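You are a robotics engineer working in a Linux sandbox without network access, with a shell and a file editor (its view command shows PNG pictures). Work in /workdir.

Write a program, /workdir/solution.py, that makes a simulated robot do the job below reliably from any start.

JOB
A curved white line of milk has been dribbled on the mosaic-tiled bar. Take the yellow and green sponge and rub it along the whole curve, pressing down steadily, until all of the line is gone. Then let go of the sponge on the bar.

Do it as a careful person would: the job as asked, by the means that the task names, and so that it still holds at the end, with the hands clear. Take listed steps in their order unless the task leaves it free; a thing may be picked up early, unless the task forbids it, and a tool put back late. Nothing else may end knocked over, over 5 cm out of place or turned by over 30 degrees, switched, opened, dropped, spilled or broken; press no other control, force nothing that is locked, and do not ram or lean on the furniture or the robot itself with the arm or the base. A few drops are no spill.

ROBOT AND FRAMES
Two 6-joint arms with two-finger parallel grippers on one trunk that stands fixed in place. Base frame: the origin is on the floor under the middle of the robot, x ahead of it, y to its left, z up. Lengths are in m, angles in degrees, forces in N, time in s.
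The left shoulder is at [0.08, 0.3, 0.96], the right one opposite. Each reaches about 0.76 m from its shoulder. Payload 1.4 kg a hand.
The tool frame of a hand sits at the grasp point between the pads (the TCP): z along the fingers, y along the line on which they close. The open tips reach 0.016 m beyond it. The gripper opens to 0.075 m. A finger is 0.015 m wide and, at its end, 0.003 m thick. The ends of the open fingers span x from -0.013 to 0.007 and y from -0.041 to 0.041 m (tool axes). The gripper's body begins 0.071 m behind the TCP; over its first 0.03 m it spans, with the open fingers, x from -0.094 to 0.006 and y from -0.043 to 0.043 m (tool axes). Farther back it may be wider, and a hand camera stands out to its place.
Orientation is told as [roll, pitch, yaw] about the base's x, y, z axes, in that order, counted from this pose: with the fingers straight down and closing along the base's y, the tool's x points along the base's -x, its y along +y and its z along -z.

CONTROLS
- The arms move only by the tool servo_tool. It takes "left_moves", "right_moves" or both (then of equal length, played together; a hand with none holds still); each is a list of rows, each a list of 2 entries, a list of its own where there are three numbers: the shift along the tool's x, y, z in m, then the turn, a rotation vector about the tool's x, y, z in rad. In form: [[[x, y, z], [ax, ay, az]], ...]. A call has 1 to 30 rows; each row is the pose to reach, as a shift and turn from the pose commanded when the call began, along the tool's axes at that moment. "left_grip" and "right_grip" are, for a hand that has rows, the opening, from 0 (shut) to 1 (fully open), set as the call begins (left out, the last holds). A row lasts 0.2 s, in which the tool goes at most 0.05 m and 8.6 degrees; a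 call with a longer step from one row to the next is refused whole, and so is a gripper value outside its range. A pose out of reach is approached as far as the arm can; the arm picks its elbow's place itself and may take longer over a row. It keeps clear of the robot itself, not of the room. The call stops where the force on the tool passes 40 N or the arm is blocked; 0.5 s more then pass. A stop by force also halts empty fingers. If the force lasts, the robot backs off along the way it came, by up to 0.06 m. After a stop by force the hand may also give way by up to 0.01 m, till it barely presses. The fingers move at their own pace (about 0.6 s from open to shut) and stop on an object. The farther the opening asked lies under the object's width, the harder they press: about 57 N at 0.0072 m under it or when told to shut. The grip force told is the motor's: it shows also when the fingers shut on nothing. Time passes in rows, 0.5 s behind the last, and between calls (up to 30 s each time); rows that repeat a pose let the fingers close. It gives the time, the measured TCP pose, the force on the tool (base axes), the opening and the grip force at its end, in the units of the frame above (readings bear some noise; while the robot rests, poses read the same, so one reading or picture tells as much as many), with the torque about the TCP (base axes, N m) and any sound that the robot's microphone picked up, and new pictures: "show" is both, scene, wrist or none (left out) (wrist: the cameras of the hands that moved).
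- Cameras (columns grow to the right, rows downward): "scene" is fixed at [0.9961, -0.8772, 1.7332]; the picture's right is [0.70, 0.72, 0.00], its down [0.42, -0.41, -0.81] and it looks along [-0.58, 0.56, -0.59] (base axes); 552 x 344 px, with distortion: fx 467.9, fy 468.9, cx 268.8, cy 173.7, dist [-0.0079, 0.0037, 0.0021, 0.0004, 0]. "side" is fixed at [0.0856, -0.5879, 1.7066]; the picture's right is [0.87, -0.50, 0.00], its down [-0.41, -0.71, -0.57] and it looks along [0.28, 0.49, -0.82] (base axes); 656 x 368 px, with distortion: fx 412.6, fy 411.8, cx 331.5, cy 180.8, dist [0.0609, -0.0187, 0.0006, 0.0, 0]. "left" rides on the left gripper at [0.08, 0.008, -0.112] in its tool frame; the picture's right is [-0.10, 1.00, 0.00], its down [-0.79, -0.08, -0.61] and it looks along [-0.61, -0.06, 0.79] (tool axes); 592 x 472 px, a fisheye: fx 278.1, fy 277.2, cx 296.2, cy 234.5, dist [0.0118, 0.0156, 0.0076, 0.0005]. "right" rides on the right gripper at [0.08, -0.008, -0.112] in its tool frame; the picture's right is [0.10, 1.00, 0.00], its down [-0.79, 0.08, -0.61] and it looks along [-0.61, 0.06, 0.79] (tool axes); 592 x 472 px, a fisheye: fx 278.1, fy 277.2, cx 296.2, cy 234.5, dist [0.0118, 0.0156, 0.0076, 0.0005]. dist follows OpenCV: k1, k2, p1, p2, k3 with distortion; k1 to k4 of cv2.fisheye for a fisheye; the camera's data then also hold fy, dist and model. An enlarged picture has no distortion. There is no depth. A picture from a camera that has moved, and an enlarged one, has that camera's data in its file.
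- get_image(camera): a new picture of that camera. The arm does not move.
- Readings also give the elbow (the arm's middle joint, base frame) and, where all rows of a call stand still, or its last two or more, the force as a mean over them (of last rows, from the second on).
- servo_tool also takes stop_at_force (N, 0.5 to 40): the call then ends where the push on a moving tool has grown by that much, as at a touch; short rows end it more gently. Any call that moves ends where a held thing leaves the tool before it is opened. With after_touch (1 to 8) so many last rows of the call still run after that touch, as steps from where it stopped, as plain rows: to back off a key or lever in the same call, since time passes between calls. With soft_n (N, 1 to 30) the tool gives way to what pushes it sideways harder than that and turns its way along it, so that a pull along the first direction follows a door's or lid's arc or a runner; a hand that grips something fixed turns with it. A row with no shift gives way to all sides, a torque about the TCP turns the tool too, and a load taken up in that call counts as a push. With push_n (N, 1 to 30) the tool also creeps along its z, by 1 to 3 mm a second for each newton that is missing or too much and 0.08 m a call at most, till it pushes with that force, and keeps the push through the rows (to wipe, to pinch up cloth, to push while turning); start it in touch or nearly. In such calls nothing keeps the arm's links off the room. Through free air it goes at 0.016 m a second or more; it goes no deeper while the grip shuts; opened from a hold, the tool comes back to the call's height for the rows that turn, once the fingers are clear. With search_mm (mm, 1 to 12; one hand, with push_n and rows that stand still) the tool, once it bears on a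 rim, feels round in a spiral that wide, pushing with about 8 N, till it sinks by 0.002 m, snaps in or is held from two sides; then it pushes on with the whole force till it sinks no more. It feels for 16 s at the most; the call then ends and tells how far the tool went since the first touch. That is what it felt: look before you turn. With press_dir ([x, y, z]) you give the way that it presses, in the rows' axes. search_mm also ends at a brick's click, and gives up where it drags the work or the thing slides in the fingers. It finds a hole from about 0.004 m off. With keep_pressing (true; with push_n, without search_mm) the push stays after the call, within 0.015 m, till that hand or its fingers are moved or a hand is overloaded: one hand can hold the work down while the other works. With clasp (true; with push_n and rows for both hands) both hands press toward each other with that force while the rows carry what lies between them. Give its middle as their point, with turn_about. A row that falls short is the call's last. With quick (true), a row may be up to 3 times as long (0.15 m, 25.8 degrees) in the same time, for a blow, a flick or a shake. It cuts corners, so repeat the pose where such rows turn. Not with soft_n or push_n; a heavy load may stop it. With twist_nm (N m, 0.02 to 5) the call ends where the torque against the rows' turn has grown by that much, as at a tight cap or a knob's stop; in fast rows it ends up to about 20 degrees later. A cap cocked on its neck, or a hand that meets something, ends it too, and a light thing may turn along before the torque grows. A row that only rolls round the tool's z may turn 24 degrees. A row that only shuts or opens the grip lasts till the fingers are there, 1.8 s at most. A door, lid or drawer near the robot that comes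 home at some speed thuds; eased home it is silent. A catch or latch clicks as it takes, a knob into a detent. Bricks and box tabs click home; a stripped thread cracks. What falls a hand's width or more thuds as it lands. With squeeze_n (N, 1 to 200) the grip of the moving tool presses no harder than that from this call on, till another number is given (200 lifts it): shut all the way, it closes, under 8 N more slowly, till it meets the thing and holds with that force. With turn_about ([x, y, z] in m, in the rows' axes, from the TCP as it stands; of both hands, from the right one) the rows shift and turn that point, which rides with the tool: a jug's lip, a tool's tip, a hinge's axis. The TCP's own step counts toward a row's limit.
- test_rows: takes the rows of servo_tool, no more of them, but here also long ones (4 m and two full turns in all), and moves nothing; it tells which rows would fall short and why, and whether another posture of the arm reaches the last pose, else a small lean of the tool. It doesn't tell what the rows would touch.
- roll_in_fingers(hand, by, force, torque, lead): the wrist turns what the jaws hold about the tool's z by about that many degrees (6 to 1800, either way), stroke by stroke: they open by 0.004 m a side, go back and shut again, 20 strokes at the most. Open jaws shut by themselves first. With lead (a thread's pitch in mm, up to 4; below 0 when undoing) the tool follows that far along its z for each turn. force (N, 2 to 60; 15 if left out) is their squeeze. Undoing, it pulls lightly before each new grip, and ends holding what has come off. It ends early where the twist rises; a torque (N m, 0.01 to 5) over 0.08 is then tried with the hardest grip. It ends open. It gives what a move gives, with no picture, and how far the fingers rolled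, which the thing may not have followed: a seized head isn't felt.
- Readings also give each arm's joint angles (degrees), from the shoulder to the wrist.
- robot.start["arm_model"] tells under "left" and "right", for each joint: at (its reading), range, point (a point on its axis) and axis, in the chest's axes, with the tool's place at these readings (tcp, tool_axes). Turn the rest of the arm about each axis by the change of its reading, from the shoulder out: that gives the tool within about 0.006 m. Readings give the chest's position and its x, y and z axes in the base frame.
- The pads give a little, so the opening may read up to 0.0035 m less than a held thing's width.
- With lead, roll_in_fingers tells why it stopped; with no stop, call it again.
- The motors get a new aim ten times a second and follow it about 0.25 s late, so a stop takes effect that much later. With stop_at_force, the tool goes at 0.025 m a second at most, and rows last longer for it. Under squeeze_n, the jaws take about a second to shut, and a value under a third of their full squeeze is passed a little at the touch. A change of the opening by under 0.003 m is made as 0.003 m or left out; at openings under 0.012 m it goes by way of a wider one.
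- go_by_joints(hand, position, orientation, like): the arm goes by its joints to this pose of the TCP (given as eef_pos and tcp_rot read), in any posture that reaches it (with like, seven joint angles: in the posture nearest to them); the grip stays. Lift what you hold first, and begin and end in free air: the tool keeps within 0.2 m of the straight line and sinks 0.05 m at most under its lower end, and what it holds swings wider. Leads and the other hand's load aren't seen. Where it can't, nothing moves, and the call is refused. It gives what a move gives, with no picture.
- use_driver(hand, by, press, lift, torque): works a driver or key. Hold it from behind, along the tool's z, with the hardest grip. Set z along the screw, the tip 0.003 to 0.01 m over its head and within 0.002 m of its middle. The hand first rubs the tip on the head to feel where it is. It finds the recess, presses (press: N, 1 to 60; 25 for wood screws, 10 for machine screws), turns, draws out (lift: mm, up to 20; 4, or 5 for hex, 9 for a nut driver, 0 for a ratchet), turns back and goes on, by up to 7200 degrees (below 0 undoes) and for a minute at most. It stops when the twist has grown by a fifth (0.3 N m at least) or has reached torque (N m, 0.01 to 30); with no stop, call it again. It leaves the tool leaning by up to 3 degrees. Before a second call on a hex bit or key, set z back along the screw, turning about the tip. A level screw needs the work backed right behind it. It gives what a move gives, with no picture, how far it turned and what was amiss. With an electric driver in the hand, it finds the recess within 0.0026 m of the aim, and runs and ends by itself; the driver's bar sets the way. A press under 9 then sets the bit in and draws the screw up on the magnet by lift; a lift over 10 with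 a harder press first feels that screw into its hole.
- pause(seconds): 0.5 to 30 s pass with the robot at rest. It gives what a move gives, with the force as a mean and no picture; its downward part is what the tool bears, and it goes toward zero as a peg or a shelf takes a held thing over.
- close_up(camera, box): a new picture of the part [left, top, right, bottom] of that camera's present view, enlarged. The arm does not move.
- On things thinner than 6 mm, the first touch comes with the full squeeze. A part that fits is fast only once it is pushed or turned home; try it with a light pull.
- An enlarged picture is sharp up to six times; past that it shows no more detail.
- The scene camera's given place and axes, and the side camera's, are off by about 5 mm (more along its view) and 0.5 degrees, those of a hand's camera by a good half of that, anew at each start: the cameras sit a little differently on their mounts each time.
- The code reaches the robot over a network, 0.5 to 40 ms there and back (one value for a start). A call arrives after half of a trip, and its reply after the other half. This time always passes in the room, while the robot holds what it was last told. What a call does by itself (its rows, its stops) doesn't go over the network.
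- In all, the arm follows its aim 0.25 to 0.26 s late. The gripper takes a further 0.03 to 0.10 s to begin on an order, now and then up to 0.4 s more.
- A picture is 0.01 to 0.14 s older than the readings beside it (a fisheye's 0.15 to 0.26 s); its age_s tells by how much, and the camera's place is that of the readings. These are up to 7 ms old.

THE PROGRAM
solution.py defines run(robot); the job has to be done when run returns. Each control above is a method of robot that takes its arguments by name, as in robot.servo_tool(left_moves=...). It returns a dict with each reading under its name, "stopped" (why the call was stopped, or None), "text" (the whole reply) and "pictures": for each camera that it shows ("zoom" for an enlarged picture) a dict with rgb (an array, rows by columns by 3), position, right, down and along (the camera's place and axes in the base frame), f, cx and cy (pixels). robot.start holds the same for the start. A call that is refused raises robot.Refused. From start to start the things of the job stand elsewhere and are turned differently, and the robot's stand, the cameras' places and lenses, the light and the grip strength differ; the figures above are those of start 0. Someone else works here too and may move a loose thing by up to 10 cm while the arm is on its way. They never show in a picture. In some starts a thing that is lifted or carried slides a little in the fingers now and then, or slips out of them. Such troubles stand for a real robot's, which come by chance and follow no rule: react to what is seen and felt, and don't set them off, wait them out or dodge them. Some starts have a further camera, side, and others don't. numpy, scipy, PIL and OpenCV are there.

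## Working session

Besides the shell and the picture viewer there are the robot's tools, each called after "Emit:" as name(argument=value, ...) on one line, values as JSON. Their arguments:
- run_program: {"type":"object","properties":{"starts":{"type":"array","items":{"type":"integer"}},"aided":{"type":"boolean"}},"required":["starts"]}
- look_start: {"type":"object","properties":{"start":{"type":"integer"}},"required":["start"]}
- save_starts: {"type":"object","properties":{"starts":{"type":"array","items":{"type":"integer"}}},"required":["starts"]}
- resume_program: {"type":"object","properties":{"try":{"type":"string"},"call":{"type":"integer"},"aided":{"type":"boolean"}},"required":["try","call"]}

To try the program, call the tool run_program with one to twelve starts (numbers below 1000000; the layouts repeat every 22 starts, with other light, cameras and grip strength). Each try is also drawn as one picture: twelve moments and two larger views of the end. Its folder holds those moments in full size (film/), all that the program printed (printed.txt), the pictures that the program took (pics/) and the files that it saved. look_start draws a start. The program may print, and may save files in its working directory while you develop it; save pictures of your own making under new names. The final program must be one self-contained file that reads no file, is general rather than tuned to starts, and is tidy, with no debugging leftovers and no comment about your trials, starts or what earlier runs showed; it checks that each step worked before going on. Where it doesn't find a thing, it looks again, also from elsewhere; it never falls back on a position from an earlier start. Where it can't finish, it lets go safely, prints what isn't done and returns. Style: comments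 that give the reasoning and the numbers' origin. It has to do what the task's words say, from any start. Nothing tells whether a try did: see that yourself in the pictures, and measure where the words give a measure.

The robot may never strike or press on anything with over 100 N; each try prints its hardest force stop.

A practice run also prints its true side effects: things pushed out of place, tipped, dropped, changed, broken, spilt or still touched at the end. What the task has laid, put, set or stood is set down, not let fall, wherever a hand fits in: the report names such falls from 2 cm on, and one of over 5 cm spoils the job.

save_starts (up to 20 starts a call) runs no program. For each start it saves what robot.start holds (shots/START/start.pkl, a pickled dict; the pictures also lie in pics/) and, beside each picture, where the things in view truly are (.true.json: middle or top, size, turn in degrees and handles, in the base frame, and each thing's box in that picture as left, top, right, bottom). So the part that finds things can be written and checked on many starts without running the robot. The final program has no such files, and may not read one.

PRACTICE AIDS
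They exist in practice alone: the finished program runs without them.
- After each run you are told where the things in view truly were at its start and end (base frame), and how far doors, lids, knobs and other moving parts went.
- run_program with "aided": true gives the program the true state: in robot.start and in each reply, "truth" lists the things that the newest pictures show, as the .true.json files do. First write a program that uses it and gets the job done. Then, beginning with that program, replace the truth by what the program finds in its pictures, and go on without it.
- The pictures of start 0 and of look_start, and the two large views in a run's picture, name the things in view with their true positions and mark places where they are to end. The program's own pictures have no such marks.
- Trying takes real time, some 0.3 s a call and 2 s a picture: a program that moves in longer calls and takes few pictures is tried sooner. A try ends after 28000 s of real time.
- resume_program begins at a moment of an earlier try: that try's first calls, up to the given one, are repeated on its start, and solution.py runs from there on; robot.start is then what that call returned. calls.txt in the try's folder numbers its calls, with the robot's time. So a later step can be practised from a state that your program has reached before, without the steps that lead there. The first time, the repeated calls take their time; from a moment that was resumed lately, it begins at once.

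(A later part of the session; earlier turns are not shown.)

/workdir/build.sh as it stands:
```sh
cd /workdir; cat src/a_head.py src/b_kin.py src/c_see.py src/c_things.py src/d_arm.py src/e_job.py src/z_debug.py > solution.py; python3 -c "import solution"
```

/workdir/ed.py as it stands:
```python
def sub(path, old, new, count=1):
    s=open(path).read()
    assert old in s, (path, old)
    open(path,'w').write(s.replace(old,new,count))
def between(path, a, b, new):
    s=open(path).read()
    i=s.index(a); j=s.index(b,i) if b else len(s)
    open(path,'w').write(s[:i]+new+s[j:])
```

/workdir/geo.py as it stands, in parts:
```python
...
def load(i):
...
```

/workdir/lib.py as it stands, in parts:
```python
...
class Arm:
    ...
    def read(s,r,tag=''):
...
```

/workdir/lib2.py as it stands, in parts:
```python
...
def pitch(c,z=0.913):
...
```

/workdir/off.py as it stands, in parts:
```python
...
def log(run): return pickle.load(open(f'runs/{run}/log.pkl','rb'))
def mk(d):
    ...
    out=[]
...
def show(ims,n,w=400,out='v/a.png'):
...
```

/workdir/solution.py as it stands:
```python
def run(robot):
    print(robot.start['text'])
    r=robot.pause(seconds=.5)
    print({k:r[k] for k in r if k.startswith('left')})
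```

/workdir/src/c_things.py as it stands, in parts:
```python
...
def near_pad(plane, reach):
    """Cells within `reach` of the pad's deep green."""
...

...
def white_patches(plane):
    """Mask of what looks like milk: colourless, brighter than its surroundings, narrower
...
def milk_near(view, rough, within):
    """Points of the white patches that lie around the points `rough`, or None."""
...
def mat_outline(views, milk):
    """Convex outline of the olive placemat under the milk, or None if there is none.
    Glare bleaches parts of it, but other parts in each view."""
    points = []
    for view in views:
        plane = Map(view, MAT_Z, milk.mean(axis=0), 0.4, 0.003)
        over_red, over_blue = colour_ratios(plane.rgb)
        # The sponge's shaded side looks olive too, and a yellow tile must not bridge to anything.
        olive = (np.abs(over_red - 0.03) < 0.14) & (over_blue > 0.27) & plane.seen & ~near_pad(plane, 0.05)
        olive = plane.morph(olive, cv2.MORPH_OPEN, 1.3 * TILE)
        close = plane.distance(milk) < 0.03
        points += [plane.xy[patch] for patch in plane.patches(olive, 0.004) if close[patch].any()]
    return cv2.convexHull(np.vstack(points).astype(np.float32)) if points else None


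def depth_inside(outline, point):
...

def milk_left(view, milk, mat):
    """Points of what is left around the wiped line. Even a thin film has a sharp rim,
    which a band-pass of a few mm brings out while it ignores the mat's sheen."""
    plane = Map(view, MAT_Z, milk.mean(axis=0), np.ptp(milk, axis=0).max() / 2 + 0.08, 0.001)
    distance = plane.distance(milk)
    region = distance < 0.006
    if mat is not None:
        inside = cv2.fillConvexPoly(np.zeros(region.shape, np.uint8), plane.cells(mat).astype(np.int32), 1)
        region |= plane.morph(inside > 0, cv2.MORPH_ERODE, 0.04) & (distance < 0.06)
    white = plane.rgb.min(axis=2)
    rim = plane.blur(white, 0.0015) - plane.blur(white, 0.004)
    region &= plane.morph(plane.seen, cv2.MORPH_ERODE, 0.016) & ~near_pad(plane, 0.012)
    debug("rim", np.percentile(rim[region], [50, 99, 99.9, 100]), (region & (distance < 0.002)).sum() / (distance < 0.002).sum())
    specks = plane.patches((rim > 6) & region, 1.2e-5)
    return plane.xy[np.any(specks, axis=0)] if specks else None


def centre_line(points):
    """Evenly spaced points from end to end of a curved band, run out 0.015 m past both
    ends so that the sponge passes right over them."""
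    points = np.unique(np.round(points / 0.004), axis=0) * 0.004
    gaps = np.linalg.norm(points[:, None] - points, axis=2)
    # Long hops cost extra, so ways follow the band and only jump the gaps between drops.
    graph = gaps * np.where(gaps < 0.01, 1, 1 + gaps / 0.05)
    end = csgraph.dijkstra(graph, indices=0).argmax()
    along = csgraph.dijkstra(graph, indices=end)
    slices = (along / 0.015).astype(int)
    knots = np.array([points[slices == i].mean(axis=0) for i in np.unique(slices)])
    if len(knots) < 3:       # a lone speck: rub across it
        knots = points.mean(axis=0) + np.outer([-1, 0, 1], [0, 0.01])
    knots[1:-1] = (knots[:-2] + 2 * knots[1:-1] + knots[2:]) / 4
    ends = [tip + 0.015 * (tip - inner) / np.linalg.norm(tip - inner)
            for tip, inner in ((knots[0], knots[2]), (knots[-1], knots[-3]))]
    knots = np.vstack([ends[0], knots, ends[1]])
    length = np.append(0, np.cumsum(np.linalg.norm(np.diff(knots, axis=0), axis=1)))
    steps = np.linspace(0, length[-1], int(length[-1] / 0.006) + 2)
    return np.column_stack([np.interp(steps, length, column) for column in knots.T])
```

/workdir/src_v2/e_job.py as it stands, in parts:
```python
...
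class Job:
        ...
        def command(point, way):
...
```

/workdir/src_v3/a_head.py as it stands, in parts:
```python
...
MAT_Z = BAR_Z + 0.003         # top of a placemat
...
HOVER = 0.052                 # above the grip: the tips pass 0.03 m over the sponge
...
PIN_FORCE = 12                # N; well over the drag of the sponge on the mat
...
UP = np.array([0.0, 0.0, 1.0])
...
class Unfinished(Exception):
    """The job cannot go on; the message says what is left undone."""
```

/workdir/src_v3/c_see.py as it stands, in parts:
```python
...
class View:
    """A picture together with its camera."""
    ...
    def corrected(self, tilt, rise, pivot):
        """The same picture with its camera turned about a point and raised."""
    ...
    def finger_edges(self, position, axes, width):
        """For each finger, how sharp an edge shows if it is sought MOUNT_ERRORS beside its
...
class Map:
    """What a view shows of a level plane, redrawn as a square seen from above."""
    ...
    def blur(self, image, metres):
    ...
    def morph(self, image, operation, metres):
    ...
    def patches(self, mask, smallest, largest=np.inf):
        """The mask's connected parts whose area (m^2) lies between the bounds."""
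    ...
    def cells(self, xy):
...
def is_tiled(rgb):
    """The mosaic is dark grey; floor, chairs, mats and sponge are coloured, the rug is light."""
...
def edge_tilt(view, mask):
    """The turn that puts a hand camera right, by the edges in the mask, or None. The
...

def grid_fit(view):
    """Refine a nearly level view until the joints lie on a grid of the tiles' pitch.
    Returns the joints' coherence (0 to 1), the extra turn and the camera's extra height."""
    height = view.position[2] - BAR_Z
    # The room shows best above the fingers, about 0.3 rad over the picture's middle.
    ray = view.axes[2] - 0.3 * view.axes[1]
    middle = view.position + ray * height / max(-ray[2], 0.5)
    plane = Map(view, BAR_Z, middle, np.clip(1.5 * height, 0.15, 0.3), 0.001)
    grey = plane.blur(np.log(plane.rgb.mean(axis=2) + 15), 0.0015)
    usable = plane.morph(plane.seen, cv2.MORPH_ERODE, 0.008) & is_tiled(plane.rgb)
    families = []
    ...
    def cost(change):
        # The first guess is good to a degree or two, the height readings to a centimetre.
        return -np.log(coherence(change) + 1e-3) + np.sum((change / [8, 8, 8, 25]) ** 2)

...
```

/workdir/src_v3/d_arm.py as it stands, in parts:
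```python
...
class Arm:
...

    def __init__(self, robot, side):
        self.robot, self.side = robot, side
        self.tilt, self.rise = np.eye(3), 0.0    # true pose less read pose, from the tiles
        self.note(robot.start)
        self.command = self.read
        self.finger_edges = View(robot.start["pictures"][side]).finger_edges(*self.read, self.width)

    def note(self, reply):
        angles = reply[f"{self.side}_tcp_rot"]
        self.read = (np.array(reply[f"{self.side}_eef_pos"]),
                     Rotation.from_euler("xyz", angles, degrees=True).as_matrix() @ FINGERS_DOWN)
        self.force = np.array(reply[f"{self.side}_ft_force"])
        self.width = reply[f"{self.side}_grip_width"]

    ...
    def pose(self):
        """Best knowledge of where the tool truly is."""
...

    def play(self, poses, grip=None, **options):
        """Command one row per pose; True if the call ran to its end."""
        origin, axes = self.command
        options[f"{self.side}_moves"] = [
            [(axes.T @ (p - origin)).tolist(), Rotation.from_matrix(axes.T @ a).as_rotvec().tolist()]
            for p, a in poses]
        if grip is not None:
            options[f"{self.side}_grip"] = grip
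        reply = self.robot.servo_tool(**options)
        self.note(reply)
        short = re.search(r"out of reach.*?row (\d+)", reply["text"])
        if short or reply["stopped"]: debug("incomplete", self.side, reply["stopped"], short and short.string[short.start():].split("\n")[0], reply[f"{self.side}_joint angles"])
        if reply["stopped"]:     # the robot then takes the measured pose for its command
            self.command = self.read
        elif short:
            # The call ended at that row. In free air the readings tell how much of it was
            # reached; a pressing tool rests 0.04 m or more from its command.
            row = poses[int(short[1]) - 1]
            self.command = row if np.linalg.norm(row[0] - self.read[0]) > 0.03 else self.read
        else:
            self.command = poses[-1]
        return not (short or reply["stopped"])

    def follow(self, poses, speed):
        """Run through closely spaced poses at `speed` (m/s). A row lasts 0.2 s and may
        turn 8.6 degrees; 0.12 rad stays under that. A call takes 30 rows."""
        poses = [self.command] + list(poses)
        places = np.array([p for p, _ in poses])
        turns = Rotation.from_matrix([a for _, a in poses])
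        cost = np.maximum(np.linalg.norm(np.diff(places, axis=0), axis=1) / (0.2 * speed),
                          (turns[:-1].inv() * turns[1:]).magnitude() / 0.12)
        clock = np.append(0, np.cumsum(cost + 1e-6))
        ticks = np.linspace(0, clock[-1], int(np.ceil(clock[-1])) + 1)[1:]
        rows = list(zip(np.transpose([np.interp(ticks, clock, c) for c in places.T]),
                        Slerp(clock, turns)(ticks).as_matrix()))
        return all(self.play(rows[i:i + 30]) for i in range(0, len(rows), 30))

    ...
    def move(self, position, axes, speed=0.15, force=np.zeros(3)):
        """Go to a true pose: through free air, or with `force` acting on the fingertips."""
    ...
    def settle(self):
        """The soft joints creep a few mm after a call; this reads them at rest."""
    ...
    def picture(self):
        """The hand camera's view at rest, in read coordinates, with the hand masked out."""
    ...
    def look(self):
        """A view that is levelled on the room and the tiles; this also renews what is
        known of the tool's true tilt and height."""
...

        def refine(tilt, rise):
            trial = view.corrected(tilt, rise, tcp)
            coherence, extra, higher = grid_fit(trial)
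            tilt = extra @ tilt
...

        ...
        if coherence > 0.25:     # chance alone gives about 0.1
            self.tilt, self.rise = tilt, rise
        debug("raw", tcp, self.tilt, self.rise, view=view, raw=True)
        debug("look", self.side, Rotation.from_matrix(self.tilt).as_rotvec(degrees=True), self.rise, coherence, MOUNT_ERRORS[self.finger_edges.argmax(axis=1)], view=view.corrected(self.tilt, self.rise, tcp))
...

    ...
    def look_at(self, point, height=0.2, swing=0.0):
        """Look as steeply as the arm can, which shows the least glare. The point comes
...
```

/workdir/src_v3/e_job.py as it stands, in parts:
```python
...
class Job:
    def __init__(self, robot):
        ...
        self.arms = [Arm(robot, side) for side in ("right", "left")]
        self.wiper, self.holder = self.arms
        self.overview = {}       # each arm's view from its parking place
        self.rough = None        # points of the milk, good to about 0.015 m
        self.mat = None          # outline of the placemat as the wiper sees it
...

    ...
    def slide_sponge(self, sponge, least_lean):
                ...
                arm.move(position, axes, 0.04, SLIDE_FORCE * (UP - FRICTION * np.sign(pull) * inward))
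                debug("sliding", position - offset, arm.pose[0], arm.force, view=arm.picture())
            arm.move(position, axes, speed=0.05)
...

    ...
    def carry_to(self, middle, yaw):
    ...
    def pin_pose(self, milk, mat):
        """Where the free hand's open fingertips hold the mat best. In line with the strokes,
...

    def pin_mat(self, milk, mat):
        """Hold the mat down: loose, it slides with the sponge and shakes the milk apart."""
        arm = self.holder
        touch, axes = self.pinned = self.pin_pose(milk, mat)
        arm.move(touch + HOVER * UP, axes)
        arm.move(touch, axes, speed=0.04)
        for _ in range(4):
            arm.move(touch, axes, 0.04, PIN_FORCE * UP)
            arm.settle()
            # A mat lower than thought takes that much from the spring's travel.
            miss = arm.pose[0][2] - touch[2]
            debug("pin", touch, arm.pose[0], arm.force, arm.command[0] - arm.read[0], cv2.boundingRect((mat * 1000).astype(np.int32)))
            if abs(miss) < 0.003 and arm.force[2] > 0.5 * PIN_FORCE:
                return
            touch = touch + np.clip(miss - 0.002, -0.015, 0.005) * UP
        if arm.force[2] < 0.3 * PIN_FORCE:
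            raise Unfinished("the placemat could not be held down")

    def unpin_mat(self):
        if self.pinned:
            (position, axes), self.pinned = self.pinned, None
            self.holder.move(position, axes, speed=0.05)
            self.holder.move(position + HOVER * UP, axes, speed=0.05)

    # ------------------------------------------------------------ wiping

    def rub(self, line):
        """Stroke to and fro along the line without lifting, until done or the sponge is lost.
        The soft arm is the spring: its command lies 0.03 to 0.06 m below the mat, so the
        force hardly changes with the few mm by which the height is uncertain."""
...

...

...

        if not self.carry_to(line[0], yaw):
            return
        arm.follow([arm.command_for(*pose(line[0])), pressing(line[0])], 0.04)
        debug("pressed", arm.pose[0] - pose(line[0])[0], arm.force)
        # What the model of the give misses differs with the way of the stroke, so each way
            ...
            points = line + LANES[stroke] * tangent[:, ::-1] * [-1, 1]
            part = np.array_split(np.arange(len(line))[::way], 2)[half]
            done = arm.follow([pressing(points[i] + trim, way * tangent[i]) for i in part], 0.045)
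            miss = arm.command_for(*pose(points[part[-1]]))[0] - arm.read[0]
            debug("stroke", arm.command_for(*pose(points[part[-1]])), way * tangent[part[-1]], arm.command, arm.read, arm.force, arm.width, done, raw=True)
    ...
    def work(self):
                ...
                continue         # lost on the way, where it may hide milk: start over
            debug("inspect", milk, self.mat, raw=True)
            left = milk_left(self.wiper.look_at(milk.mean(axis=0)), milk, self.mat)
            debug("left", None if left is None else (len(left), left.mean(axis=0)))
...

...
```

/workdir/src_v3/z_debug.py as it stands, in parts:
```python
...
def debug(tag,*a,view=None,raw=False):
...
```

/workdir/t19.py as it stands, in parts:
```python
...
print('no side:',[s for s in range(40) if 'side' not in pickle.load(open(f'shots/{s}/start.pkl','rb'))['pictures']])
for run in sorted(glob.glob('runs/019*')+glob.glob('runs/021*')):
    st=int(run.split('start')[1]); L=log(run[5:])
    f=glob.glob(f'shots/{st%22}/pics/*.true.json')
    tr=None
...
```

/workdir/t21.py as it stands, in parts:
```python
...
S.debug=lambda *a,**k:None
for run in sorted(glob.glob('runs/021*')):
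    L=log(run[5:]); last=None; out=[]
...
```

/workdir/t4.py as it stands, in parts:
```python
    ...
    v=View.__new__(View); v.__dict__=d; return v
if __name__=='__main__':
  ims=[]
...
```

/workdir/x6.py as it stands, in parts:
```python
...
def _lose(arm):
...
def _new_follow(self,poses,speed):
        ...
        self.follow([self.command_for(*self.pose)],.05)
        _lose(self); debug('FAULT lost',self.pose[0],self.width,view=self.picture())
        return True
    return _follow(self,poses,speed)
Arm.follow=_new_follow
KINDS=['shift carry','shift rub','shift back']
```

```bash
cd /workdir && sh build.sh && cat > t22.py <<'E'
from off import *
import glob
S.debug=lambda *a,**k:None
rows=[]
for run in sorted(glob.glob('runs/019*')+glob.glob('runs/021*')+glob.glob('runs/022*')):
    L=log(run[5:]); tags=[t for t,a,v in L]
    lk=[a for t,a,v in L if t=='look' and a[0]=='right']
    good=[a for a in lk if a[3]>.55]
    if good:
        med=np.median([a[1] for a in good],0); mr=np.median([a[2] for a in good])
        rows+=[(a[3],np.linalg.norm(a[1]-med),(a[2]-mr)*1000) for a in lk]
    out=[]
    for k in [i for i,t in enumerate(tags) if t=='inspect'][:2]:
        milk,mat=L[k][1]; v=mk(L[tags.index('look',k)][2])
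        m=mat_outline([v],milk)
        cover=None if m is None else round(min(depth_inside(m,p) for p in milk[::20]),3)
        w=milk_near(v,milk,.06)
        out.append((cover,round(min(depth_inside(mat,p) for p in milk[::20]),3),None if w is None else (len(w),w.mean(0).round(3).tolist())))
    print(run[5:],out)
rows=np.array(rows)
for lo,hi in ((0,.25),(.25,.35),(.35,.45),(.45,.55),(.55,1)):
    r=rows[(rows[:,0]>=lo)&(rows[:,0]<hi)]
    if len(r): print(lo,hi,len(r),np.percentile(r[:,1],[50,90,100]).round(1),np.percentile(np.abs(r[:,2]),[50,90,100]).round(1))
E
python3 t22.py
```

```text
019_start44 [(0.019, 0.028, None)]
019_start45 [(0.031, 0.031, None)]
019_start46 [(0.028, 0.037, None)]
019_start47 [(0.019, 0.029, None)]
019_start48 [(0.023, 0.034, None)]
019_start49 [(0.029, 0.037, None)]
019_start50 []
019_start51 [(0.025, 0.03, None)]
019_start52 [(0.026, 0.029, None)]
019_start53 [(0.028, 0.03, None)]
019_start54 [(0.026, 0.025, None)]
021_start50 [(0.002, 0.005, None)]
021_start55 [(0.024, 0.03, None)]
021_start56 [(0.031, 0.027, None)]
021_start57 [(0.016, 0.032, None)]
021_start58 [(0.032, 0.031, None)]
021_start59 [(0.025, 0.031, None)]
021_start60 [(0.03, 0.03, None)]
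021_start61 [(0.028, 0.027, None)]
021_start62 [(0.032, 0.027, None)]
021_start63 [(0.025, 0.03, None)]
021_start64 [(0.027, 0.036, None)]
021_start65 [(0.029, 0.035, None)]
022_start0 [(0.026, 0.031, None)]
022_start1 [(0.027, 0.029, None)]
022_start13 [(0.017, 0.031, None)]
022_start2 [(0.028, 0.036, None)]
022_start3 [(0.018, 0.027, None)]
022_start4 [(0.027, 0.034, None)]
022_start6 [(-0.131, 0.006, None), (-0.173, 0.006, None)]
022_start9 [(0.028, 0.033, None)]
0 0.25 1 [0.7 0.7 0.7] [1.6 1.6 1.6]
0.25 0.35 1 [3.7 3.7 3.7] [10.3 10.3 10.3]
0.35 0.45 6 [0.5 1.8 1.8] [1.1 2.  2.5]
0.45 0.55 44 [1.  2.3 3.1] [ 1.7  4.1 11.5]
0.55 1 173 [0.5 1.5 4.2] [ 0.5  2.1 13.9]
```

```bash
cd /workdir && cat > t23.py <<'E'
from off import *
import glob
for run in sorted(glob.glob('runs/019*')+glob.glob('runs/021*')+glob.glob('runs/022*')):
    L=log(run[5:])
    lk=[(i,a) for i,(t,a,v) in enumerate(L) if t=='look' and a[0]=='right']
    good=[a for i,a in lk if a[3]>.55]
    med=np.median([a[1] for a in good],0); mr=np.median([a[2] for a in good])
    for i,a in lk:
        if np.linalg.norm(a[1]-med)>2.3 or abs(a[2]-mr)>.006:
            nxt=[t for t,_,_ in L[i+1:] if t!='sponge fit'][0]
            print(run[5:],i,(a[1]-med).round(1),round((a[2]-mr)*1000,1),round(a[3],2),L[i-1][1][0].round(3),nxt)
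E
python3 t23.py
```

```text
019_start46 19 [2.3 2.3 0.2] -3.4 0.57 [ 0.566 -0.225  0.999] hover
019_start46 25 [-0.5  2.5 -0.7] -0.9 0.55 [ 0.564 -0.23   0.991] hover
019_start46 31 [1.3 2.1 0.3] -4.3 0.5 [ 0.564 -0.231  1.002] hover
019_start46 76 [ 0.   2.4 -0.9] -1.4 0.58 [ 0.547 -0.194  0.997] rests
019_start49 75 [-2.2 -2.2  0.4] -7.8 0.52 [0.435 0.002 1.067] rim
021_start56 14 [ 2.1 -1.6 -1.1] -6.6 0.6 [ 0.425 -0.028  1.035] milk
021_start65 18 [ 0.  -4.2 -0.6] -13.9 0.58 [ 0.465 -0.036  1.045] milk
022_start2 35 [-0.3  2.5 -0.3] 2.1 0.52 [ 0.563 -0.234  1.008] hover
022_start2 110 [ 1.3  2.5 -0.1] 0.7 0.63 [ 0.552 -0.204  1.001] rests
022_start2 119 [-0.6 -2.3 -0. ] -11.5 0.47 [0.413 0.026 1.05 ] rim
022_start6 83 [ 3.3 -1.   1.4] 10.3 0.32 [ 0.418 -0.001  0.995] hover
numpy/_core/fromnumeric.py:3860: RuntimeWarning: Mean of empty slice.
  return _methods._mean(a, axis=axis, dtype=dtype,
numpy/_core/_methods.py:144: RuntimeWarning: invalid value encountered in scalar divide
  ret = ret.dtype.type(ret / rcount)
```

```bash
cd /workdir && python3 - <<'E'
from ed import *
sub('src/c_see.py','''def grid_fit(view):
    """Refine a nearly level view until the joints lie on a grid of the tiles' pitch.
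    Returns the joints' coherence (0 to 1), the extra turn and the camera's extra height."""''','''def grid_fit(view, doubt):
    """Refine a nearly level view until the joints lie on a grid of the tiles' pitch.
    Returns the joints' coherence (0 to 1), the extra turn and the camera's extra height.
    A narrow strip of tiles cannot tell height from tilt, so a rise of `doubt` (m) has to
    pay for itself with 2.7 times the coherence, as does a turn of 8 degrees."""''')
sub('src/c_see.py','''        # The first guess is good to a degree or two, the height readings to a centimetre.
        return -np.log(coherence(change) + 1e-3) + np.sum((change / [8, 8, 8, 25]) ** 2)''','''        return -np.log(coherence(change) + 1e-3) + np.sum((change / [8, 8, 8, doubt / 0.002]) ** 2)''')
sub('src/d_arm.py','coherence, extra, higher = grid_fit(trial)','coherence, extra, higher = grid_fit(trial, 0.05)')
E
sh build.sh
cat > t24.py <<'E'
from off import *
import glob,sys,json
from multiprocessing import Pool
S.debug=lambda *a,**k:None
def level(view,tcp,tilt0,rise0,doubt):
    def refine(tilt, rise):
        trial = view.corrected(tilt, rise, tcp)
        coherence, extra, higher = grid_fit(trial,doubt)
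        tilt = extra @ tilt
        return coherence, tilt, trial.position[2] + higher - view.corrected(tilt, 0, tcp).position[2]
    guesses = [edge_tilt(view, True), edge_tilt(view, is_tiled(view.rgb)), tilt0]
    fits = [refine(guess, rise0) for guess in guesses if guess is not None]
    c,t,r=refine(*max(fits, key=lambda fit: fit[0])[1:])
    return (c,t,r) if c>.25 else (c,tilt0,rise0)
def truth(st):
    for x in glob.glob(f'shots/{st%22}/pics/*.true.json'):
        j=json.load(open(x)); j=j if isinstance(j,list) else j.get('things',j)
        for t in (j if isinstance(j,list) else [dict(name=k,**v) for k,v in j.items()]):
            if 'placemat' in t['name']: return np.array([v for k,v in t.items() if isinstance(v,list) and len(v)==3][0])
def one(run):
    L=log(run[5:]); st=int(run.split('start')[1]); mat=truth(st); res={}
    for doubt in (.05,.02,.012):
        state={}; rows=[]; milk={}
        for i,(t,a,v) in enumerate(L):
            if t!='look': continue
            side=a[0]; tcp=L[i-1][1][0]; view=mk(L[i-1][2])
            t0,r0=state.get(side,(np.eye(3),0.))
            c,t1,r1=level(view,tcp,t0,r0,doubt if side in state else .05); state[side]=(t1,r1)
            if side=='right': rows.append([*Rotation.from_matrix(t1).as_rotvec(degrees=True),r1*1000,c])
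            if i+1<len(L) and L[i+1][0]=='milk':
                m=milk_near(view.corrected(t1,r1,tcp),L[i+1][1][1][None]+np.array([[0,0],[0,.05],[0,-.05],[.02,0]]),.05)
                milk[side]=(m.mean(0)-mat[:2])*1000
        rows=np.array(rows); d=rows-np.median(rows,0)
        res[doubt]=(np.linalg.norm(d[:,:3],axis=1),np.abs(d[:,3]),milk)
    return run,res
if __name__=='__main__':
    runs=sorted(glob.glob('runs/019*')+glob.glob('runs/021*')+glob.glob('runs/022*'))
    runs.remove('runs/019_start50')
    with Pool(8) as p: R=p.map(one,runs)
    for doubt in (.05,.02,.012):
        a=np.concatenate([r[doubt][0] for _,r in R]); b=np.concatenate([r[doubt][1] for _,r in R])
        print(doubt,np.percentile(a,[50,90,99,100]).round(1),np.percentile(b,[50,90,99,100]).round(1))
        for side in('left','right'):
            m=np.array([r[doubt][2][side] for _,r in R]); print('  ',side,np.median(m,0).round(1),m.std(0).round(1),np.abs(m-np.median(m,0)).max(0).round(1))
E
nproc; OMP_NUM_THREADS=1 OPENBLAS_NUM_THREADS=1 timeout 550 python3 t24.py
```

```text
2
0.05 [0.6 1.6 3.3 4.2] [ 0.6  2.7  9.3 13.9]
   left [ -52.3 -123.3] [3.  4.5] [8.4 9.9]
   right [ -50.  -114.3] [3.8 5.7] [ 9.4 11.3]
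0.02 [0.6 1.6 3.4 3.7] [0.6 2.3 4.3 5.2]
   left [ -52.3 -123.3] [3.  4.4] [8.4 8.6]
   right [ -50.1 -114.3] [3.8 5.6] [ 9.8 11.1]
0.012 [0.6 1.6 3.5 4.7] [0.5 2.1 4.2 4.8]
   left [ -52.3 -123.5] [3.  4.3] [8.6 8.4]
   right [ -50.1 -114.4] [3.8 5.6] [10.  11.2]
```

```bash
cd /workdir && python3 - <<'E'
from ed import *
A='src/d_arm.py'; J='src/e_job.py'; T='src/c_things.py'
between(A,'    def __init__(self, robot, side):','    def note(self, reply):','''    def __init__(self, robot, side):
        self.robot, self.side = robot, side
        self.other = None                        # the other arm
        self.tilt, self.rise = np.eye(3), 0.0    # true pose less read pose, from the tiles
        self.doubt = 0.05                        # in the rise; see grid_fit
        self.note(robot.start)
        self.command = self.read
        self.finger_edges = View(robot.start["pictures"][side]).finger_edges(*self.read, self.width)

''')
between(A,'    def play(self, poses','    def follow(self','''    def play(self, poses, grip=None, **options):
        """Command one row per pose; True if the call ran to its end."""
        origin, axes = self.command
        options[f"{self.side}_moves"] = [
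            [(axes.T @ (p - origin)).tolist(), Rotation.from_matrix(axes.T @ a).as_rotvec().tolist()]
            for p, a in poses]
        if grip is not None:
            options[f"{self.side}_grip"] = grip
        reply = self.robot.servo_tool(**options)
        self.note(reply)
        self.other.note(reply)
        short = re.search(r"out of reach.*?row (\\d+)", reply["text"])
        if short or reply["stopped"]: debug("incomplete", self.side, reply["stopped"], short and short.string[short.start():].split("\\n")[0], reply[f"{self.side}_joint angles"])
        if reply["stopped"]:
            # The robot then takes the measured pose for its command, for the resting arm too.
            self.command, self.other.command = self.read, self.other.read
        elif short:
            # The call ended at that row. In free air the readings tell how much of it was
            # reached; a pressing tool rests 0.04 m or more from its command.
            row = poses[int(short[1]) - 1]
            self.command = row if np.linalg.norm(row[0] - self.read[0]) > 0.03 else self.read
        else:
            self.command = poses[-1]
        return not (short or reply["stopped"])

''')
sub(A,'grid_fit(trial, 0.05)','grid_fit(trial, self.doubt)')
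sub(A,'''            self.tilt, self.rise = tilt, rise
''','''            self.tilt, self.rise, self.doubt = tilt, rise, 0.02
''')
sub(J,'''        self.wiper, self.holder = self.arms
        self.overview''','''        self.wiper, self.holder = self.arms
        self.wiper.other, self.holder.other = self.holder, self.wiper
        self.overview''')
between(J,'    def pin_mat(self, milk, mat):','    def unpin_mat','''    def pin_mat(self, milk, mat):
        """Hold the mat down: loose, it slides with the sponge and shakes the milk apart."""
        touch, axes = self.pinned = self.pin_pose(milk, mat)
        self.holder.move(touch + HOVER * UP, axes)
        self.holder.move(touch, axes, speed=0.04)
        self.press_mat()

    def press_mat(self):
        arm = self.holder
        for _ in range(4):
            touch, axes = self.pinned
            arm.move(touch, axes, 0.04, PIN_FORCE * UP)
            arm.settle()
            # A mat lower than thought takes that much from the spring's travel.
            miss = arm.pose[0][2] - touch[2]
            debug("pin", touch, arm.pose[0], arm.force, arm.command[0] - arm.read[0])
            if abs(miss) < 0.003 and arm.force[2] > 0.6 * PIN_FORCE:
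                return
            self.pinned = touch + np.clip(miss - 0.002, -0.015, 0.005) * UP, axes
        if arm.force[2] < 0.3 * PIN_FORCE:
            raise Unfinished("the placemat could not be held down")

    def keep_mat_pinned(self):
        """A stop of the wiping arm takes the pressure off the holding arm as well."""
        debug("pinforce", self.holder.force)
        if self.pinned and self.holder.force[2] < 0.5 * PIN_FORCE:
            self.press_mat()

''')
sub(J,'''            part = np.array_split(np.arange(len(line))[::way], 2)[half]
''','''            part = np.array_split(np.arange(len(line))[::way], 2)[half]
            self.keep_mat_pinned()
''')
sub(J,'''        if not self.carry_to(line[0], yaw):
            return
''','''        if not self.carry_to(line[0], yaw):
            return
        self.keep_mat_pinned()
''')
sub(J,', view=arm.picture())',')',9)
sub(J,'debug("inspect", milk, self.mat, raw=True)\n            left = milk_left(self.wiper.look_at(milk.mean(axis=0)), milk, self.mat)','debug("inspect", milk, self.mat, raw=True)\n            left = milk_left(self.wiper.look_at(milk.mean(axis=0)), milk)')
between(T,'def milk_left','def centre_line','''def milk_left(view, milk):
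    """Points of what is left around the wiped line, or None. On the plain mat even a thin
    film shows by its sharp rim, which a band-pass of a few mm brings out while it ignores
    the sheen; on the tiles the joints would pass for such rims."""
    plane = Map(view, MAT_Z, milk.mean(axis=0), np.ptp(milk, axis=0).max() / 2 + 0.08, 0.001)
    distance, left = plane.distance(milk), white_patches(plane)
    mat = mat_outline([view], milk)
    if mat is not None:
        on_mat = cv2.fillConvexPoly(np.zeros(left.shape, np.uint8), plane.cells(mat).astype(np.int32), 1) > 0
        # The mat's edge is a rim too, so only the line itself is followed right up to it.
        plain = plane.morph(on_mat, cv2.MORPH_ERODE, 0.04) | (on_mat & (distance < 0.006))
        plain &= plane.morph(plane.seen, cv2.MORPH_ERODE, 0.016) & ~near_pad(plane, 0.012)
        white = plane.rgb.min(axis=2)
        rim = plane.blur(white, 0.0015) - plane.blur(white, 0.004)
        debug("rim", np.percentile(rim[plain & (distance < 0.06)], [50, 99, 99.9, 100]), (plain & (distance < 0.002)).sum() / (distance < 0.002).sum())
        left |= plain & (rim > 6)    # grey levels; the camera's grain stays under 4
    specks = plane.patches(left & (distance < 0.06), 1.2e-5)
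    return plane.xy[np.any(specks, axis=0)] if specks else None


''')
E
sh build.sh; grep -n "view=" src/*.py
cat > t25.py <<'E'
from off import *
import glob
for run in sorted(glob.glob('runs/019*')+glob.glob('runs/021*')+glob.glob('runs/022*')):
    L=log(run[5:]); tags=[t for t,a,v in L]; got=[]
    S.debug=lambda t,*a,**k: got.append((round(float(a[0][3]),1),round(float(a[1]),2)))
    for k in [i for i,t in enumerate(tags) if t=='inspect'][:1]:
        milk,mat=L[k][1]; v=mk(L[tags.index('look',k)][2])
        j=[i for i,(t,a,_) in enumerate(L) if t=='milk' and a[0]=='right'][0]
        r=[milk_left(x,milk) for x in (v,mk(L[j-1][2]))]
        print(run[5:],[None if x is None else len(x) for x in r],got)
E
python3 t25.py
```

```text
src/d_arm.py:125:        debug("raw", tcp, self.tilt, self.rise, view=view, raw=True)
src/d_arm.py:126:        debug("look", self.side, Rotation.from_matrix(self.tilt).as_rotvec(degrees=True), self.rise, coherence, MOUNT_ERRORS[self.finger_edges.argmax(axis=1)], view=view.corrected(self.tilt, self.rise, tcp))
src/e_job.py:427:    debug("second", view=job.holder.look_at(job.rough.mean(axis=0))); job.holder.park()
src/z_debug.py:5:def debug(tag,*a,view=None,raw=False):
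src/z_debug.py:17:                    v=View(robot.get_image(camera=c)['pictures'][c]); debug('end '+c,view=v)
019_start44 [None, 5396] [(2.6, 1.0), (46.3, 1.0)]
019_start45 [None, 5337] [(1.5, 1.0), (33.5, 1.0)]
019_start46 [None, 5457] [(1.8, 1.0), (41.6, 1.0)]
019_start47 [None, 5369] [(2.0, 1.0), (43.9, 1.0)]
019_start48 [None, 5275] [(1.3, 1.0), (36.7, 1.0)]
019_start49 [None, 5330] [(1.2, 1.0), (37.5, 1.0)]
019_start51 [None, 5675] [(2.3, 1.0), (43.0, 1.0)]
019_start52 [None, 5427] [(1.5, 1.0), (45.4, 1.0)]
019_start53 [None, 5882] [(1.1, 1.0), (30.5, 1.0)]
019_start54 [None, 5533] [(1.6, 1.0), (46.1, 1.0)]
021_start50 [None, 5230] [(1.4, 1.0), (45.3, 1.0)]
021_start55 [None, 5447] [(1.1, 1.0), (39.2, 1.0)]
021_start56 [None, 5218] [(1.1, 1.0), (44.9, 1.0)]
021_start57 [None, 5339] [(0.9, 1.0), (37.9, 1.0)]
021_start58 [None, 5333] [(1.4, 1.0), (37.8, 1.0)]
021_start59 [None, 5499] [(3.3, 1.0), (41.7, 1.0)]
021_start60 [None, 5990] [(4.6, 1.0), (46.2, 1.0)]
021_start61 [None, 5350] [(2.8, 1.0), (39.6, 1.0)]
021_start62 [None, 5223] [(1.0, 1.0), (39.4, 1.0)]
021_start63 [None, 5379] [(1.9, 1.0), (36.0, 1.0)]
021_start64 [None, 5300] [(1.5, 1.0), (34.9, 1.0)]
021_start65 [None, 5213] [(0.8, 1.0), (48.7, 1.0)]
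022_start0 [None, 5468] [(1.2, 1.0), (50.9, 1.0)]
022_start1 [None, 5663] [(1.1, 1.0), (33.2, 1.0)]
022_start13 [None, 5353] [(1.2, 1.0), (44.6, 1.0)]
022_start2 [None, 5456] [(1.4, 1.0), (39.9, 1.0)]
022_start3 [None, 5278] [(1.0, 1.0), (37.9, 1.0)]
022_start4 [None, 5505] [(1.9, 1.0), (33.2, 1.0)]
022_start6 [None, 5325] [(2.8, 0.1), (36.7, 1.0)]
022_start9 [None, 5807] [(1.4, 1.0), (41.5, 1.0)]
```

```bash
cd /workdir && python3 - <<'E'
from ed import *
sub('src/c_things.py',"the camera's grain stays under 4","grain and sheen stay under 5")
sub('x6.py',"""        _lose(self); debug('FAULT lost',self.pose[0],self.width,view=self.picture())
""","""        _lose(self); debug('FAULT lost',self.pose[0],self.width,view=self.picture())
        p,a=self.command
        self.play([(p-.005*k*UP,a) for k in range(1,9)],stop_at_force=2)
        debug('FAULT after stop',self.other.force)
""")
sub('x6.py',"KINDS=['shift carry','shift rub','shift back']","KINDS=['shift rub']")
E
sh mk.sh x6.py
```

```text
(no output)
```

Emit:
run_program(starts=[6,16,10,18])

```text
start 6: the program ran to its end; ended at 179 s after 107 calls; force stops 0; side effects: none; picture: runs/025_start6/film.png
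truly, at the start (base frame, m): sponge middle [0.421, -0.213, 0.929]; mug middle [0.129, 0.557, 0.961], turned -130.0 degrees; placemat middle [0.495, 0.057, 0.914], turned -90.0 degrees; coffee bean jar middle [0.22, 0.69, 0.973], turned -90.0 degrees; ground coffee glass middle [0.36, 0.72, 0.951], turned -90.0 degrees
truly, at the end (base frame, m): sponge middle [0.425, -0.2, 0.929]; placemat middle [0.495, 0.061, 0.914], turned -90.0 degrees; mug middle [0.129, 0.557, 0.961], turned -130.0 degrees; coffee bean jar middle [0.22, 0.69, 0.973], turned -90.0 degrees

start 16: the program ran to its end; ended at 208 s after 118 calls; force stops 0; side effects: none; picture: runs/025_start16/film.png
truly, at the start (base frame, m): sponge middle [0.553, -0.024, 0.929]; placemat middle [0.545, 0.257, 0.914], turned -90.0 degrees
truly, at the end (base frame, m): sponge middle [0.574, -0.026, 0.929]; placemat middle [0.544, 0.258, 0.914], turned -90.0 degrees

start 10: the program ran to its end; ended at 200 s after 114 calls; force stops 0; side effects: none; picture: runs/025_start10/film.png
truly, at the start (base frame, m): sponge middle [0.609, -0.318, 0.929]; placemat middle [0.495, 0.107, 0.914], turned -90.0 degrees; mug middle [0.129, 0.607, 0.961], turned -130.0 degrees
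truly, at the end (base frame, m): sponge middle [0.589, -0.271, 0.929]; placemat middle [0.496, 0.109, 0.914], turned -90.0 degrees; mug middle [0.129, 0.607, 0.961], turned -130.0 degrees

start 18: the program ran to its end; ended at 186 s after 111 calls; force stops 0; side effects: none; picture: runs/025_start18/film.png
truly, at the start (base frame, m): sponge middle [0.522, -0.317, 0.929]; mug middle [0.179, 0.557, 0.961], turned -130.0 degrees; placemat middle [0.545, 0.057, 0.914], turned -90.0 degrees; coffee bean jar middle [0.27, 0.69, 0.973], turned -90.0 degrees; ground coffee glass middle [0.41, 0.72, 0.951], turned -90.0 degrees
truly, at the end (base frame, m): sponge middle [0.524, -0.274, 0.929]; mug middle [0.179, 0.557, 0.961], turned -130.0 degrees; placemat middle [0.548, 0.062, 0.914], turned -90.0 degrees; coffee bean jar middle [0.27, 0.69, 0.973], turned -90.0 degrees
```

```bash
cd /workdir && for s in 6 16 10 18; do echo "== $s"; grep -E "FAULT|lifted|rests|^[0-9]+ left |slide|incomplete| pin |rim" runs/025_start$s/debug.txt | cut -c1-200; grep pinforce runs/025_start$s/debug.txt | sed 's/.* \([-0-9.]*\) *\]/\1/' | tr '\n' ' '; echo; done
```

```text
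== 6
0 FAULT shift rub
13 FAULT shift [ 0.4337 -0.2053  0.945 ] 2.8352 0.9927 -0.1867
17 pin [0.4253 0.181  0.933 ] [0.4244 0.1816 0.9288] [ 2.  -1.7 11.6] [-0.0118  0.0057 -0.0247]
18 pin [0.4253 0.181  0.9268] [0.4244 0.1817 0.9282] [ 2.5 -2.  13.7] [-0.0123  0.0057 -0.0303]
53 lifted 0.0372 0.0288
57 FAULT lost [ 0.4593 -0.064   0.9709] 0.0
58 incomplete right stopped in row 2 (right hand): the force on the tool changed by as much as was asked; the commanded pose now lies on the row's line, as far along as the tool got None [29.1, 35.0, 
59 FAULT after stop [ 0.4 -0.7  1.4]
70 rests (array([ 0.4756, -0.0538,  0.9516]), np.float64(0.5788553981643345)) (array([ 0.4274, -0.2154]), np.float64(-0.3027791118953358))
86 lifted 0.0341 0.0304
88 pin [0.4253 0.181  0.9268] [0.4242 0.1838 0.9275] [ 0.4 -1.5 13.7] [-0.0121  0.0036 -0.0296]
135 rests (array([ 0.4328, -0.2022,  0.9455]), np.float64(-0.17617038071035904)) (array([ 0.4274, -0.2154]), np.float64(-0.3027791118953358))
139 rim [-0.0231  0.5885  0.8353  1.1409] 0.9949
140 left None
13.2 13.3 2.5 13.7  13.3  13.5 14.1 12.8 14.3 14.4 13.4 12.6  
== 16
0 FAULT shift rub
15 FAULT shift [ 0.5587 -0.0197  0.945 ] -0.8685 2.9534 -0.2768
19 pin [0.48   0.3866 0.933 ] [0.4789 0.3867 0.9322] [ 2.4  0.  11.7] [-0.0123 -0.003  -0.0332]
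42 slide [ 0.56   -0.0214  0.9451] [-78.3391 -70.5052  45.    ] 0.0 0.0
70 lifted 0.0341 0.0325
74 FAULT lost [0.479  0.1142 0.97  ] 0.0
75 incomplete right stopped in row 2 (right hand): the force on the tool changed by as much as was asked; the commanded pose now lies on the row's line, as far along as the tool got None [44.0, 41.2, 
76 FAULT after stop [ 1.5 -0.9  0.2]
88 rests (array([0.5075, 0.145 , 0.9498]), np.float64(0.7419191411759916)) (array([ 0.5671, -0.0309]), np.float64(0.5406744408270208))
106 lifted 0.0339 0.0347
108 pin [0.48   0.3866 0.933 ] [0.4784 0.3872 0.9321] [-2.2 -0.4 10.5] [-0.0118 -0.0035 -0.0331]
155 rests (array([ 0.5788, -0.0261,  0.9452]), np.float64(0.5049255703205139)) (array([ 0.5671, -0.0309]), np.float64(0.5406744408270208))
159 rim [-0.0066  1.4569  1.9704  2.5689] 1.0
160 left None
11.7 11.4 1.2 11.8 10.4 11.3 12.1 11.9 10.8 10.4 10.8 11.9 10.9 10.9 12.2 
== 10
0 FAULT shift rub
13 FAULT shift [ 0.6168 -0.3138  0.945 ] 1.2623 1.0976 0.0258
17 pin [0.5466 0.1675 0.933 ] [0.5448 0.1672 0.9317] [ 2.8 -1.4 14.2] [-0.0388  0.0112 -0.0541]
39 slide [ 0.612  -0.3168  0.9453] [74.6521 67.1869 40.    ] 0.0 0.0
66 lifted 0.033 0.0331
70 FAULT lost [ 0.4361 -0.0286  0.974 ] 0.0002
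71 incomplete right stopped in row 2 (right hand): the force on the tool changed by as much as was asked; the commanded pose now lies on the row's line, as far along as the tool got None [34.0, 20.4, 
72 FAULT after stop [ 0.1 -1.1 -0.4]
83 rests (array([ 0.4614, -0.016 ,  0.9532]), np.float64(0.6662652854098613)) (array([ 0.5955, -0.2728]), np.float64(0.03832412925098956))
100 lifted 0.036 0.0298
102 pin [0.5466 0.1675 0.933 ] [0.5456 0.168  0.9311] [ 0.6 -0.9 11.8] [-0.0396  0.0104 -0.0535]
141 incomplete right None out of reach, approached as far as the arm can: row 2 (row 2: joint 4 at its end (1 is at the shoulder); short by 0.004 m and 0.0 degrees) [3.1, 64.2, 0.0, 17.3, 83.7, 90.6, 
151 rests (array([ 0.5915, -0.2733,  0.9462]), np.float64(3.1779452781102346)) (array([ 0.5955, -0.2728]), np.float64(0.03832412925098956))
155 rim [-0.0168  1.7334  2.2663  2.6596] 1.0
156 left None
12.2 12.5 0.3 11.8   12.3 12.8 13.8 13.1 12.1 12.7 12.5 12.4 12.1 
== 18
0 FAULT shift rub
16 FAULT shift [ 0.5348 -0.3167  0.945 ] 3.4619 2.296 -0.1037
20 pin [0.4866 0.1885 0.933 ] [0.4861 0.1889 0.929 ] [ 0.2 -0.8  9.1] [-0.0137  0.0036 -0.0317]
21 pin [0.4866 0.1885 0.927 ] [0.4861 0.1888 0.9286] [ 3.3 -1.3 13.4] [-0.0143  0.0038 -0.0373]
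57 lifted 0.0346 0.0302
61 FAULT lost [ 0.5048 -0.0658  0.9713] 0.0
62 incomplete right stopped in row 2 (right hand): the force on the tool changed by as much as was asked; the commanded pose now lies on the row's line, as far along as the tool got None [26.7, 41.7, 
63 FAULT after stop [ 0.2 -0.9  1.8]
74 rests (array([ 0.5258, -0.0529,  0.9497]), np.float64(0.5431663746184143)) (array([ 0.5234, -0.2748]), np.float64(0.31703071504257596))
90 lifted 0.0346 0.0296
92 pin [0.4866 0.1885 0.927 ] [0.4865 0.1902 0.9283] [-4.5 -0.2 12.7] [-0.0147  0.0024 -0.037 ]
139 rests (array([ 0.5297, -0.2743,  0.9445]), np.float64(3.439997484725947)) (array([ 0.5234, -0.2748]), np.float64(0.31703071504257596))
143 rim [-0.0179  0.9826  1.3215  2.0723] 1.0
144 left None
13.2 12.9 1.5  10.9 11.5 12.1 11.6 12.1 11.3 11.6 12.5 12.1 12.4 13.3 
```

```bash
cd /workdir && cat > t26.py <<'E'
from off import *
import glob,sys
S.debug=lambda *a,**k:None
ims=[]
for run in sorted(glob.glob('runs/019*')+glob.glob('runs/021*')+glob.glob('runs/022*')+glob.glob('runs/025*')):
    L=log(run[5:]); tags=[t for t,a,v in L]
    j=[i for i,(t,a,_) in enumerate(L) if t=='milk' and a[0]=='left'][0]
    v=mk(L[j-1][2]); ov=[mk(v) for t,a,v in L if t=='look' and a[0]=='left'][0]
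    milk=milk_near(v,L[j][1][1][None]+np.array([[0,0],[0,.05],[0,-.05],[.02,0]]),.05)
    m=mat_outline([v,ov],milk); pin=L[tags.index('pin')][1][0]
    line=centre_line(milk); ch=(line[-1]-line[0])/np.linalg.norm(line[-1]-line[0])
    lever=abs((pin[:2]-line.mean(0))@[-ch[1],ch[0]])
    print(run[5:],round(cv2.contourArea(m),3),(pin[:2]-milk.mean(0)).round(3),round(lever,3))
    if lever>.05:
        for w in (v,ov):
            pl=Map(w,MAT_Z,milk.mean(0)+[.05,.1],.3,.0015); im=np.clip(pl.rgb*1.2,0,255).astype(np.uint8).copy()
            cv2.polylines(im,[pl.cells(m[:,0]).astype(np.int32)],True,(255,0,0),1); cv2.circle(im,tuple(int(x) for x in pl.cells(pin[:2])),5,(255,255,0),2); ims.append(im)
show(ims[-12:],4,380)
E
python3 t26.py
```

```text
019_start44 0.143 [0.005 0.251] 0.004
019_start45 0.132 [-0.006  0.251] 0.003
019_start46 0.147 [-0.006  0.252] 0.003
019_start47 0.143 [0.004 0.251] 0.005
019_start48 0.143 [-0.006  0.25 ] 0.001
019_start49 0.139 [0.004 0.25 ] 0.005
019_start50 0.142 [-0.015  0.237] 0.019
019_start51 0.144 [-0.006  0.249] 0.003
019_start52 0.145 [0.004 0.251] 0.007
019_start53 0.141 [-0.016  0.251] 0.005
019_start54 0.144 [-0.015  0.249] 0.001
021_start50 0.143 [-0.015  0.237] 0.015
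021_start55 0.147 [-0.006  0.25 ] 0.002
021_start56 0.144 [0.005 0.252] 0.003
021_start57 0.134 [0.005 0.25 ] 0.011
021_start58 0.137 [-0.016  0.251] 0.001
021_start59 0.141 [-0.025  0.249] 0.002
021_start60 0.139 [-0.016  0.252] 0.007
021_start61 0.142 [-0.006  0.249] 0.006
021_start62 0.141 [-0.006  0.251] 0.002
021_start63 0.145 [-0.016  0.25 ] 0.001
021_start64 0.143 [-0.006  0.25 ] 0.01
021_start65 0.162 [0.005 0.251] 0.002
022_start0 0.145 [-0.006  0.249] 0.002
022_start1 0.133 [-0.026  0.25 ] 0.019
022_start13 0.139 [0.005 0.251] 0.002
022_start2 0.095 [0.103 0.181] 0.113
022_start3 0.147 [-0.006  0.257] 0.003
022_start4 0.143 [-0.006  0.251] 0.001
022_start6 0.14 [-0.004  0.248] 0.019
022_start9 0.14 [-0.006  0.253] 0.005
025_start10 0.099 [0.104 0.18 ] 0.113
025_start16 0.14 [-0.016  0.252] 0.005
025_start18 0.143 [-0.006  0.257] 0.008
025_start6 0.14 [-0.014  0.247] 0.01
```

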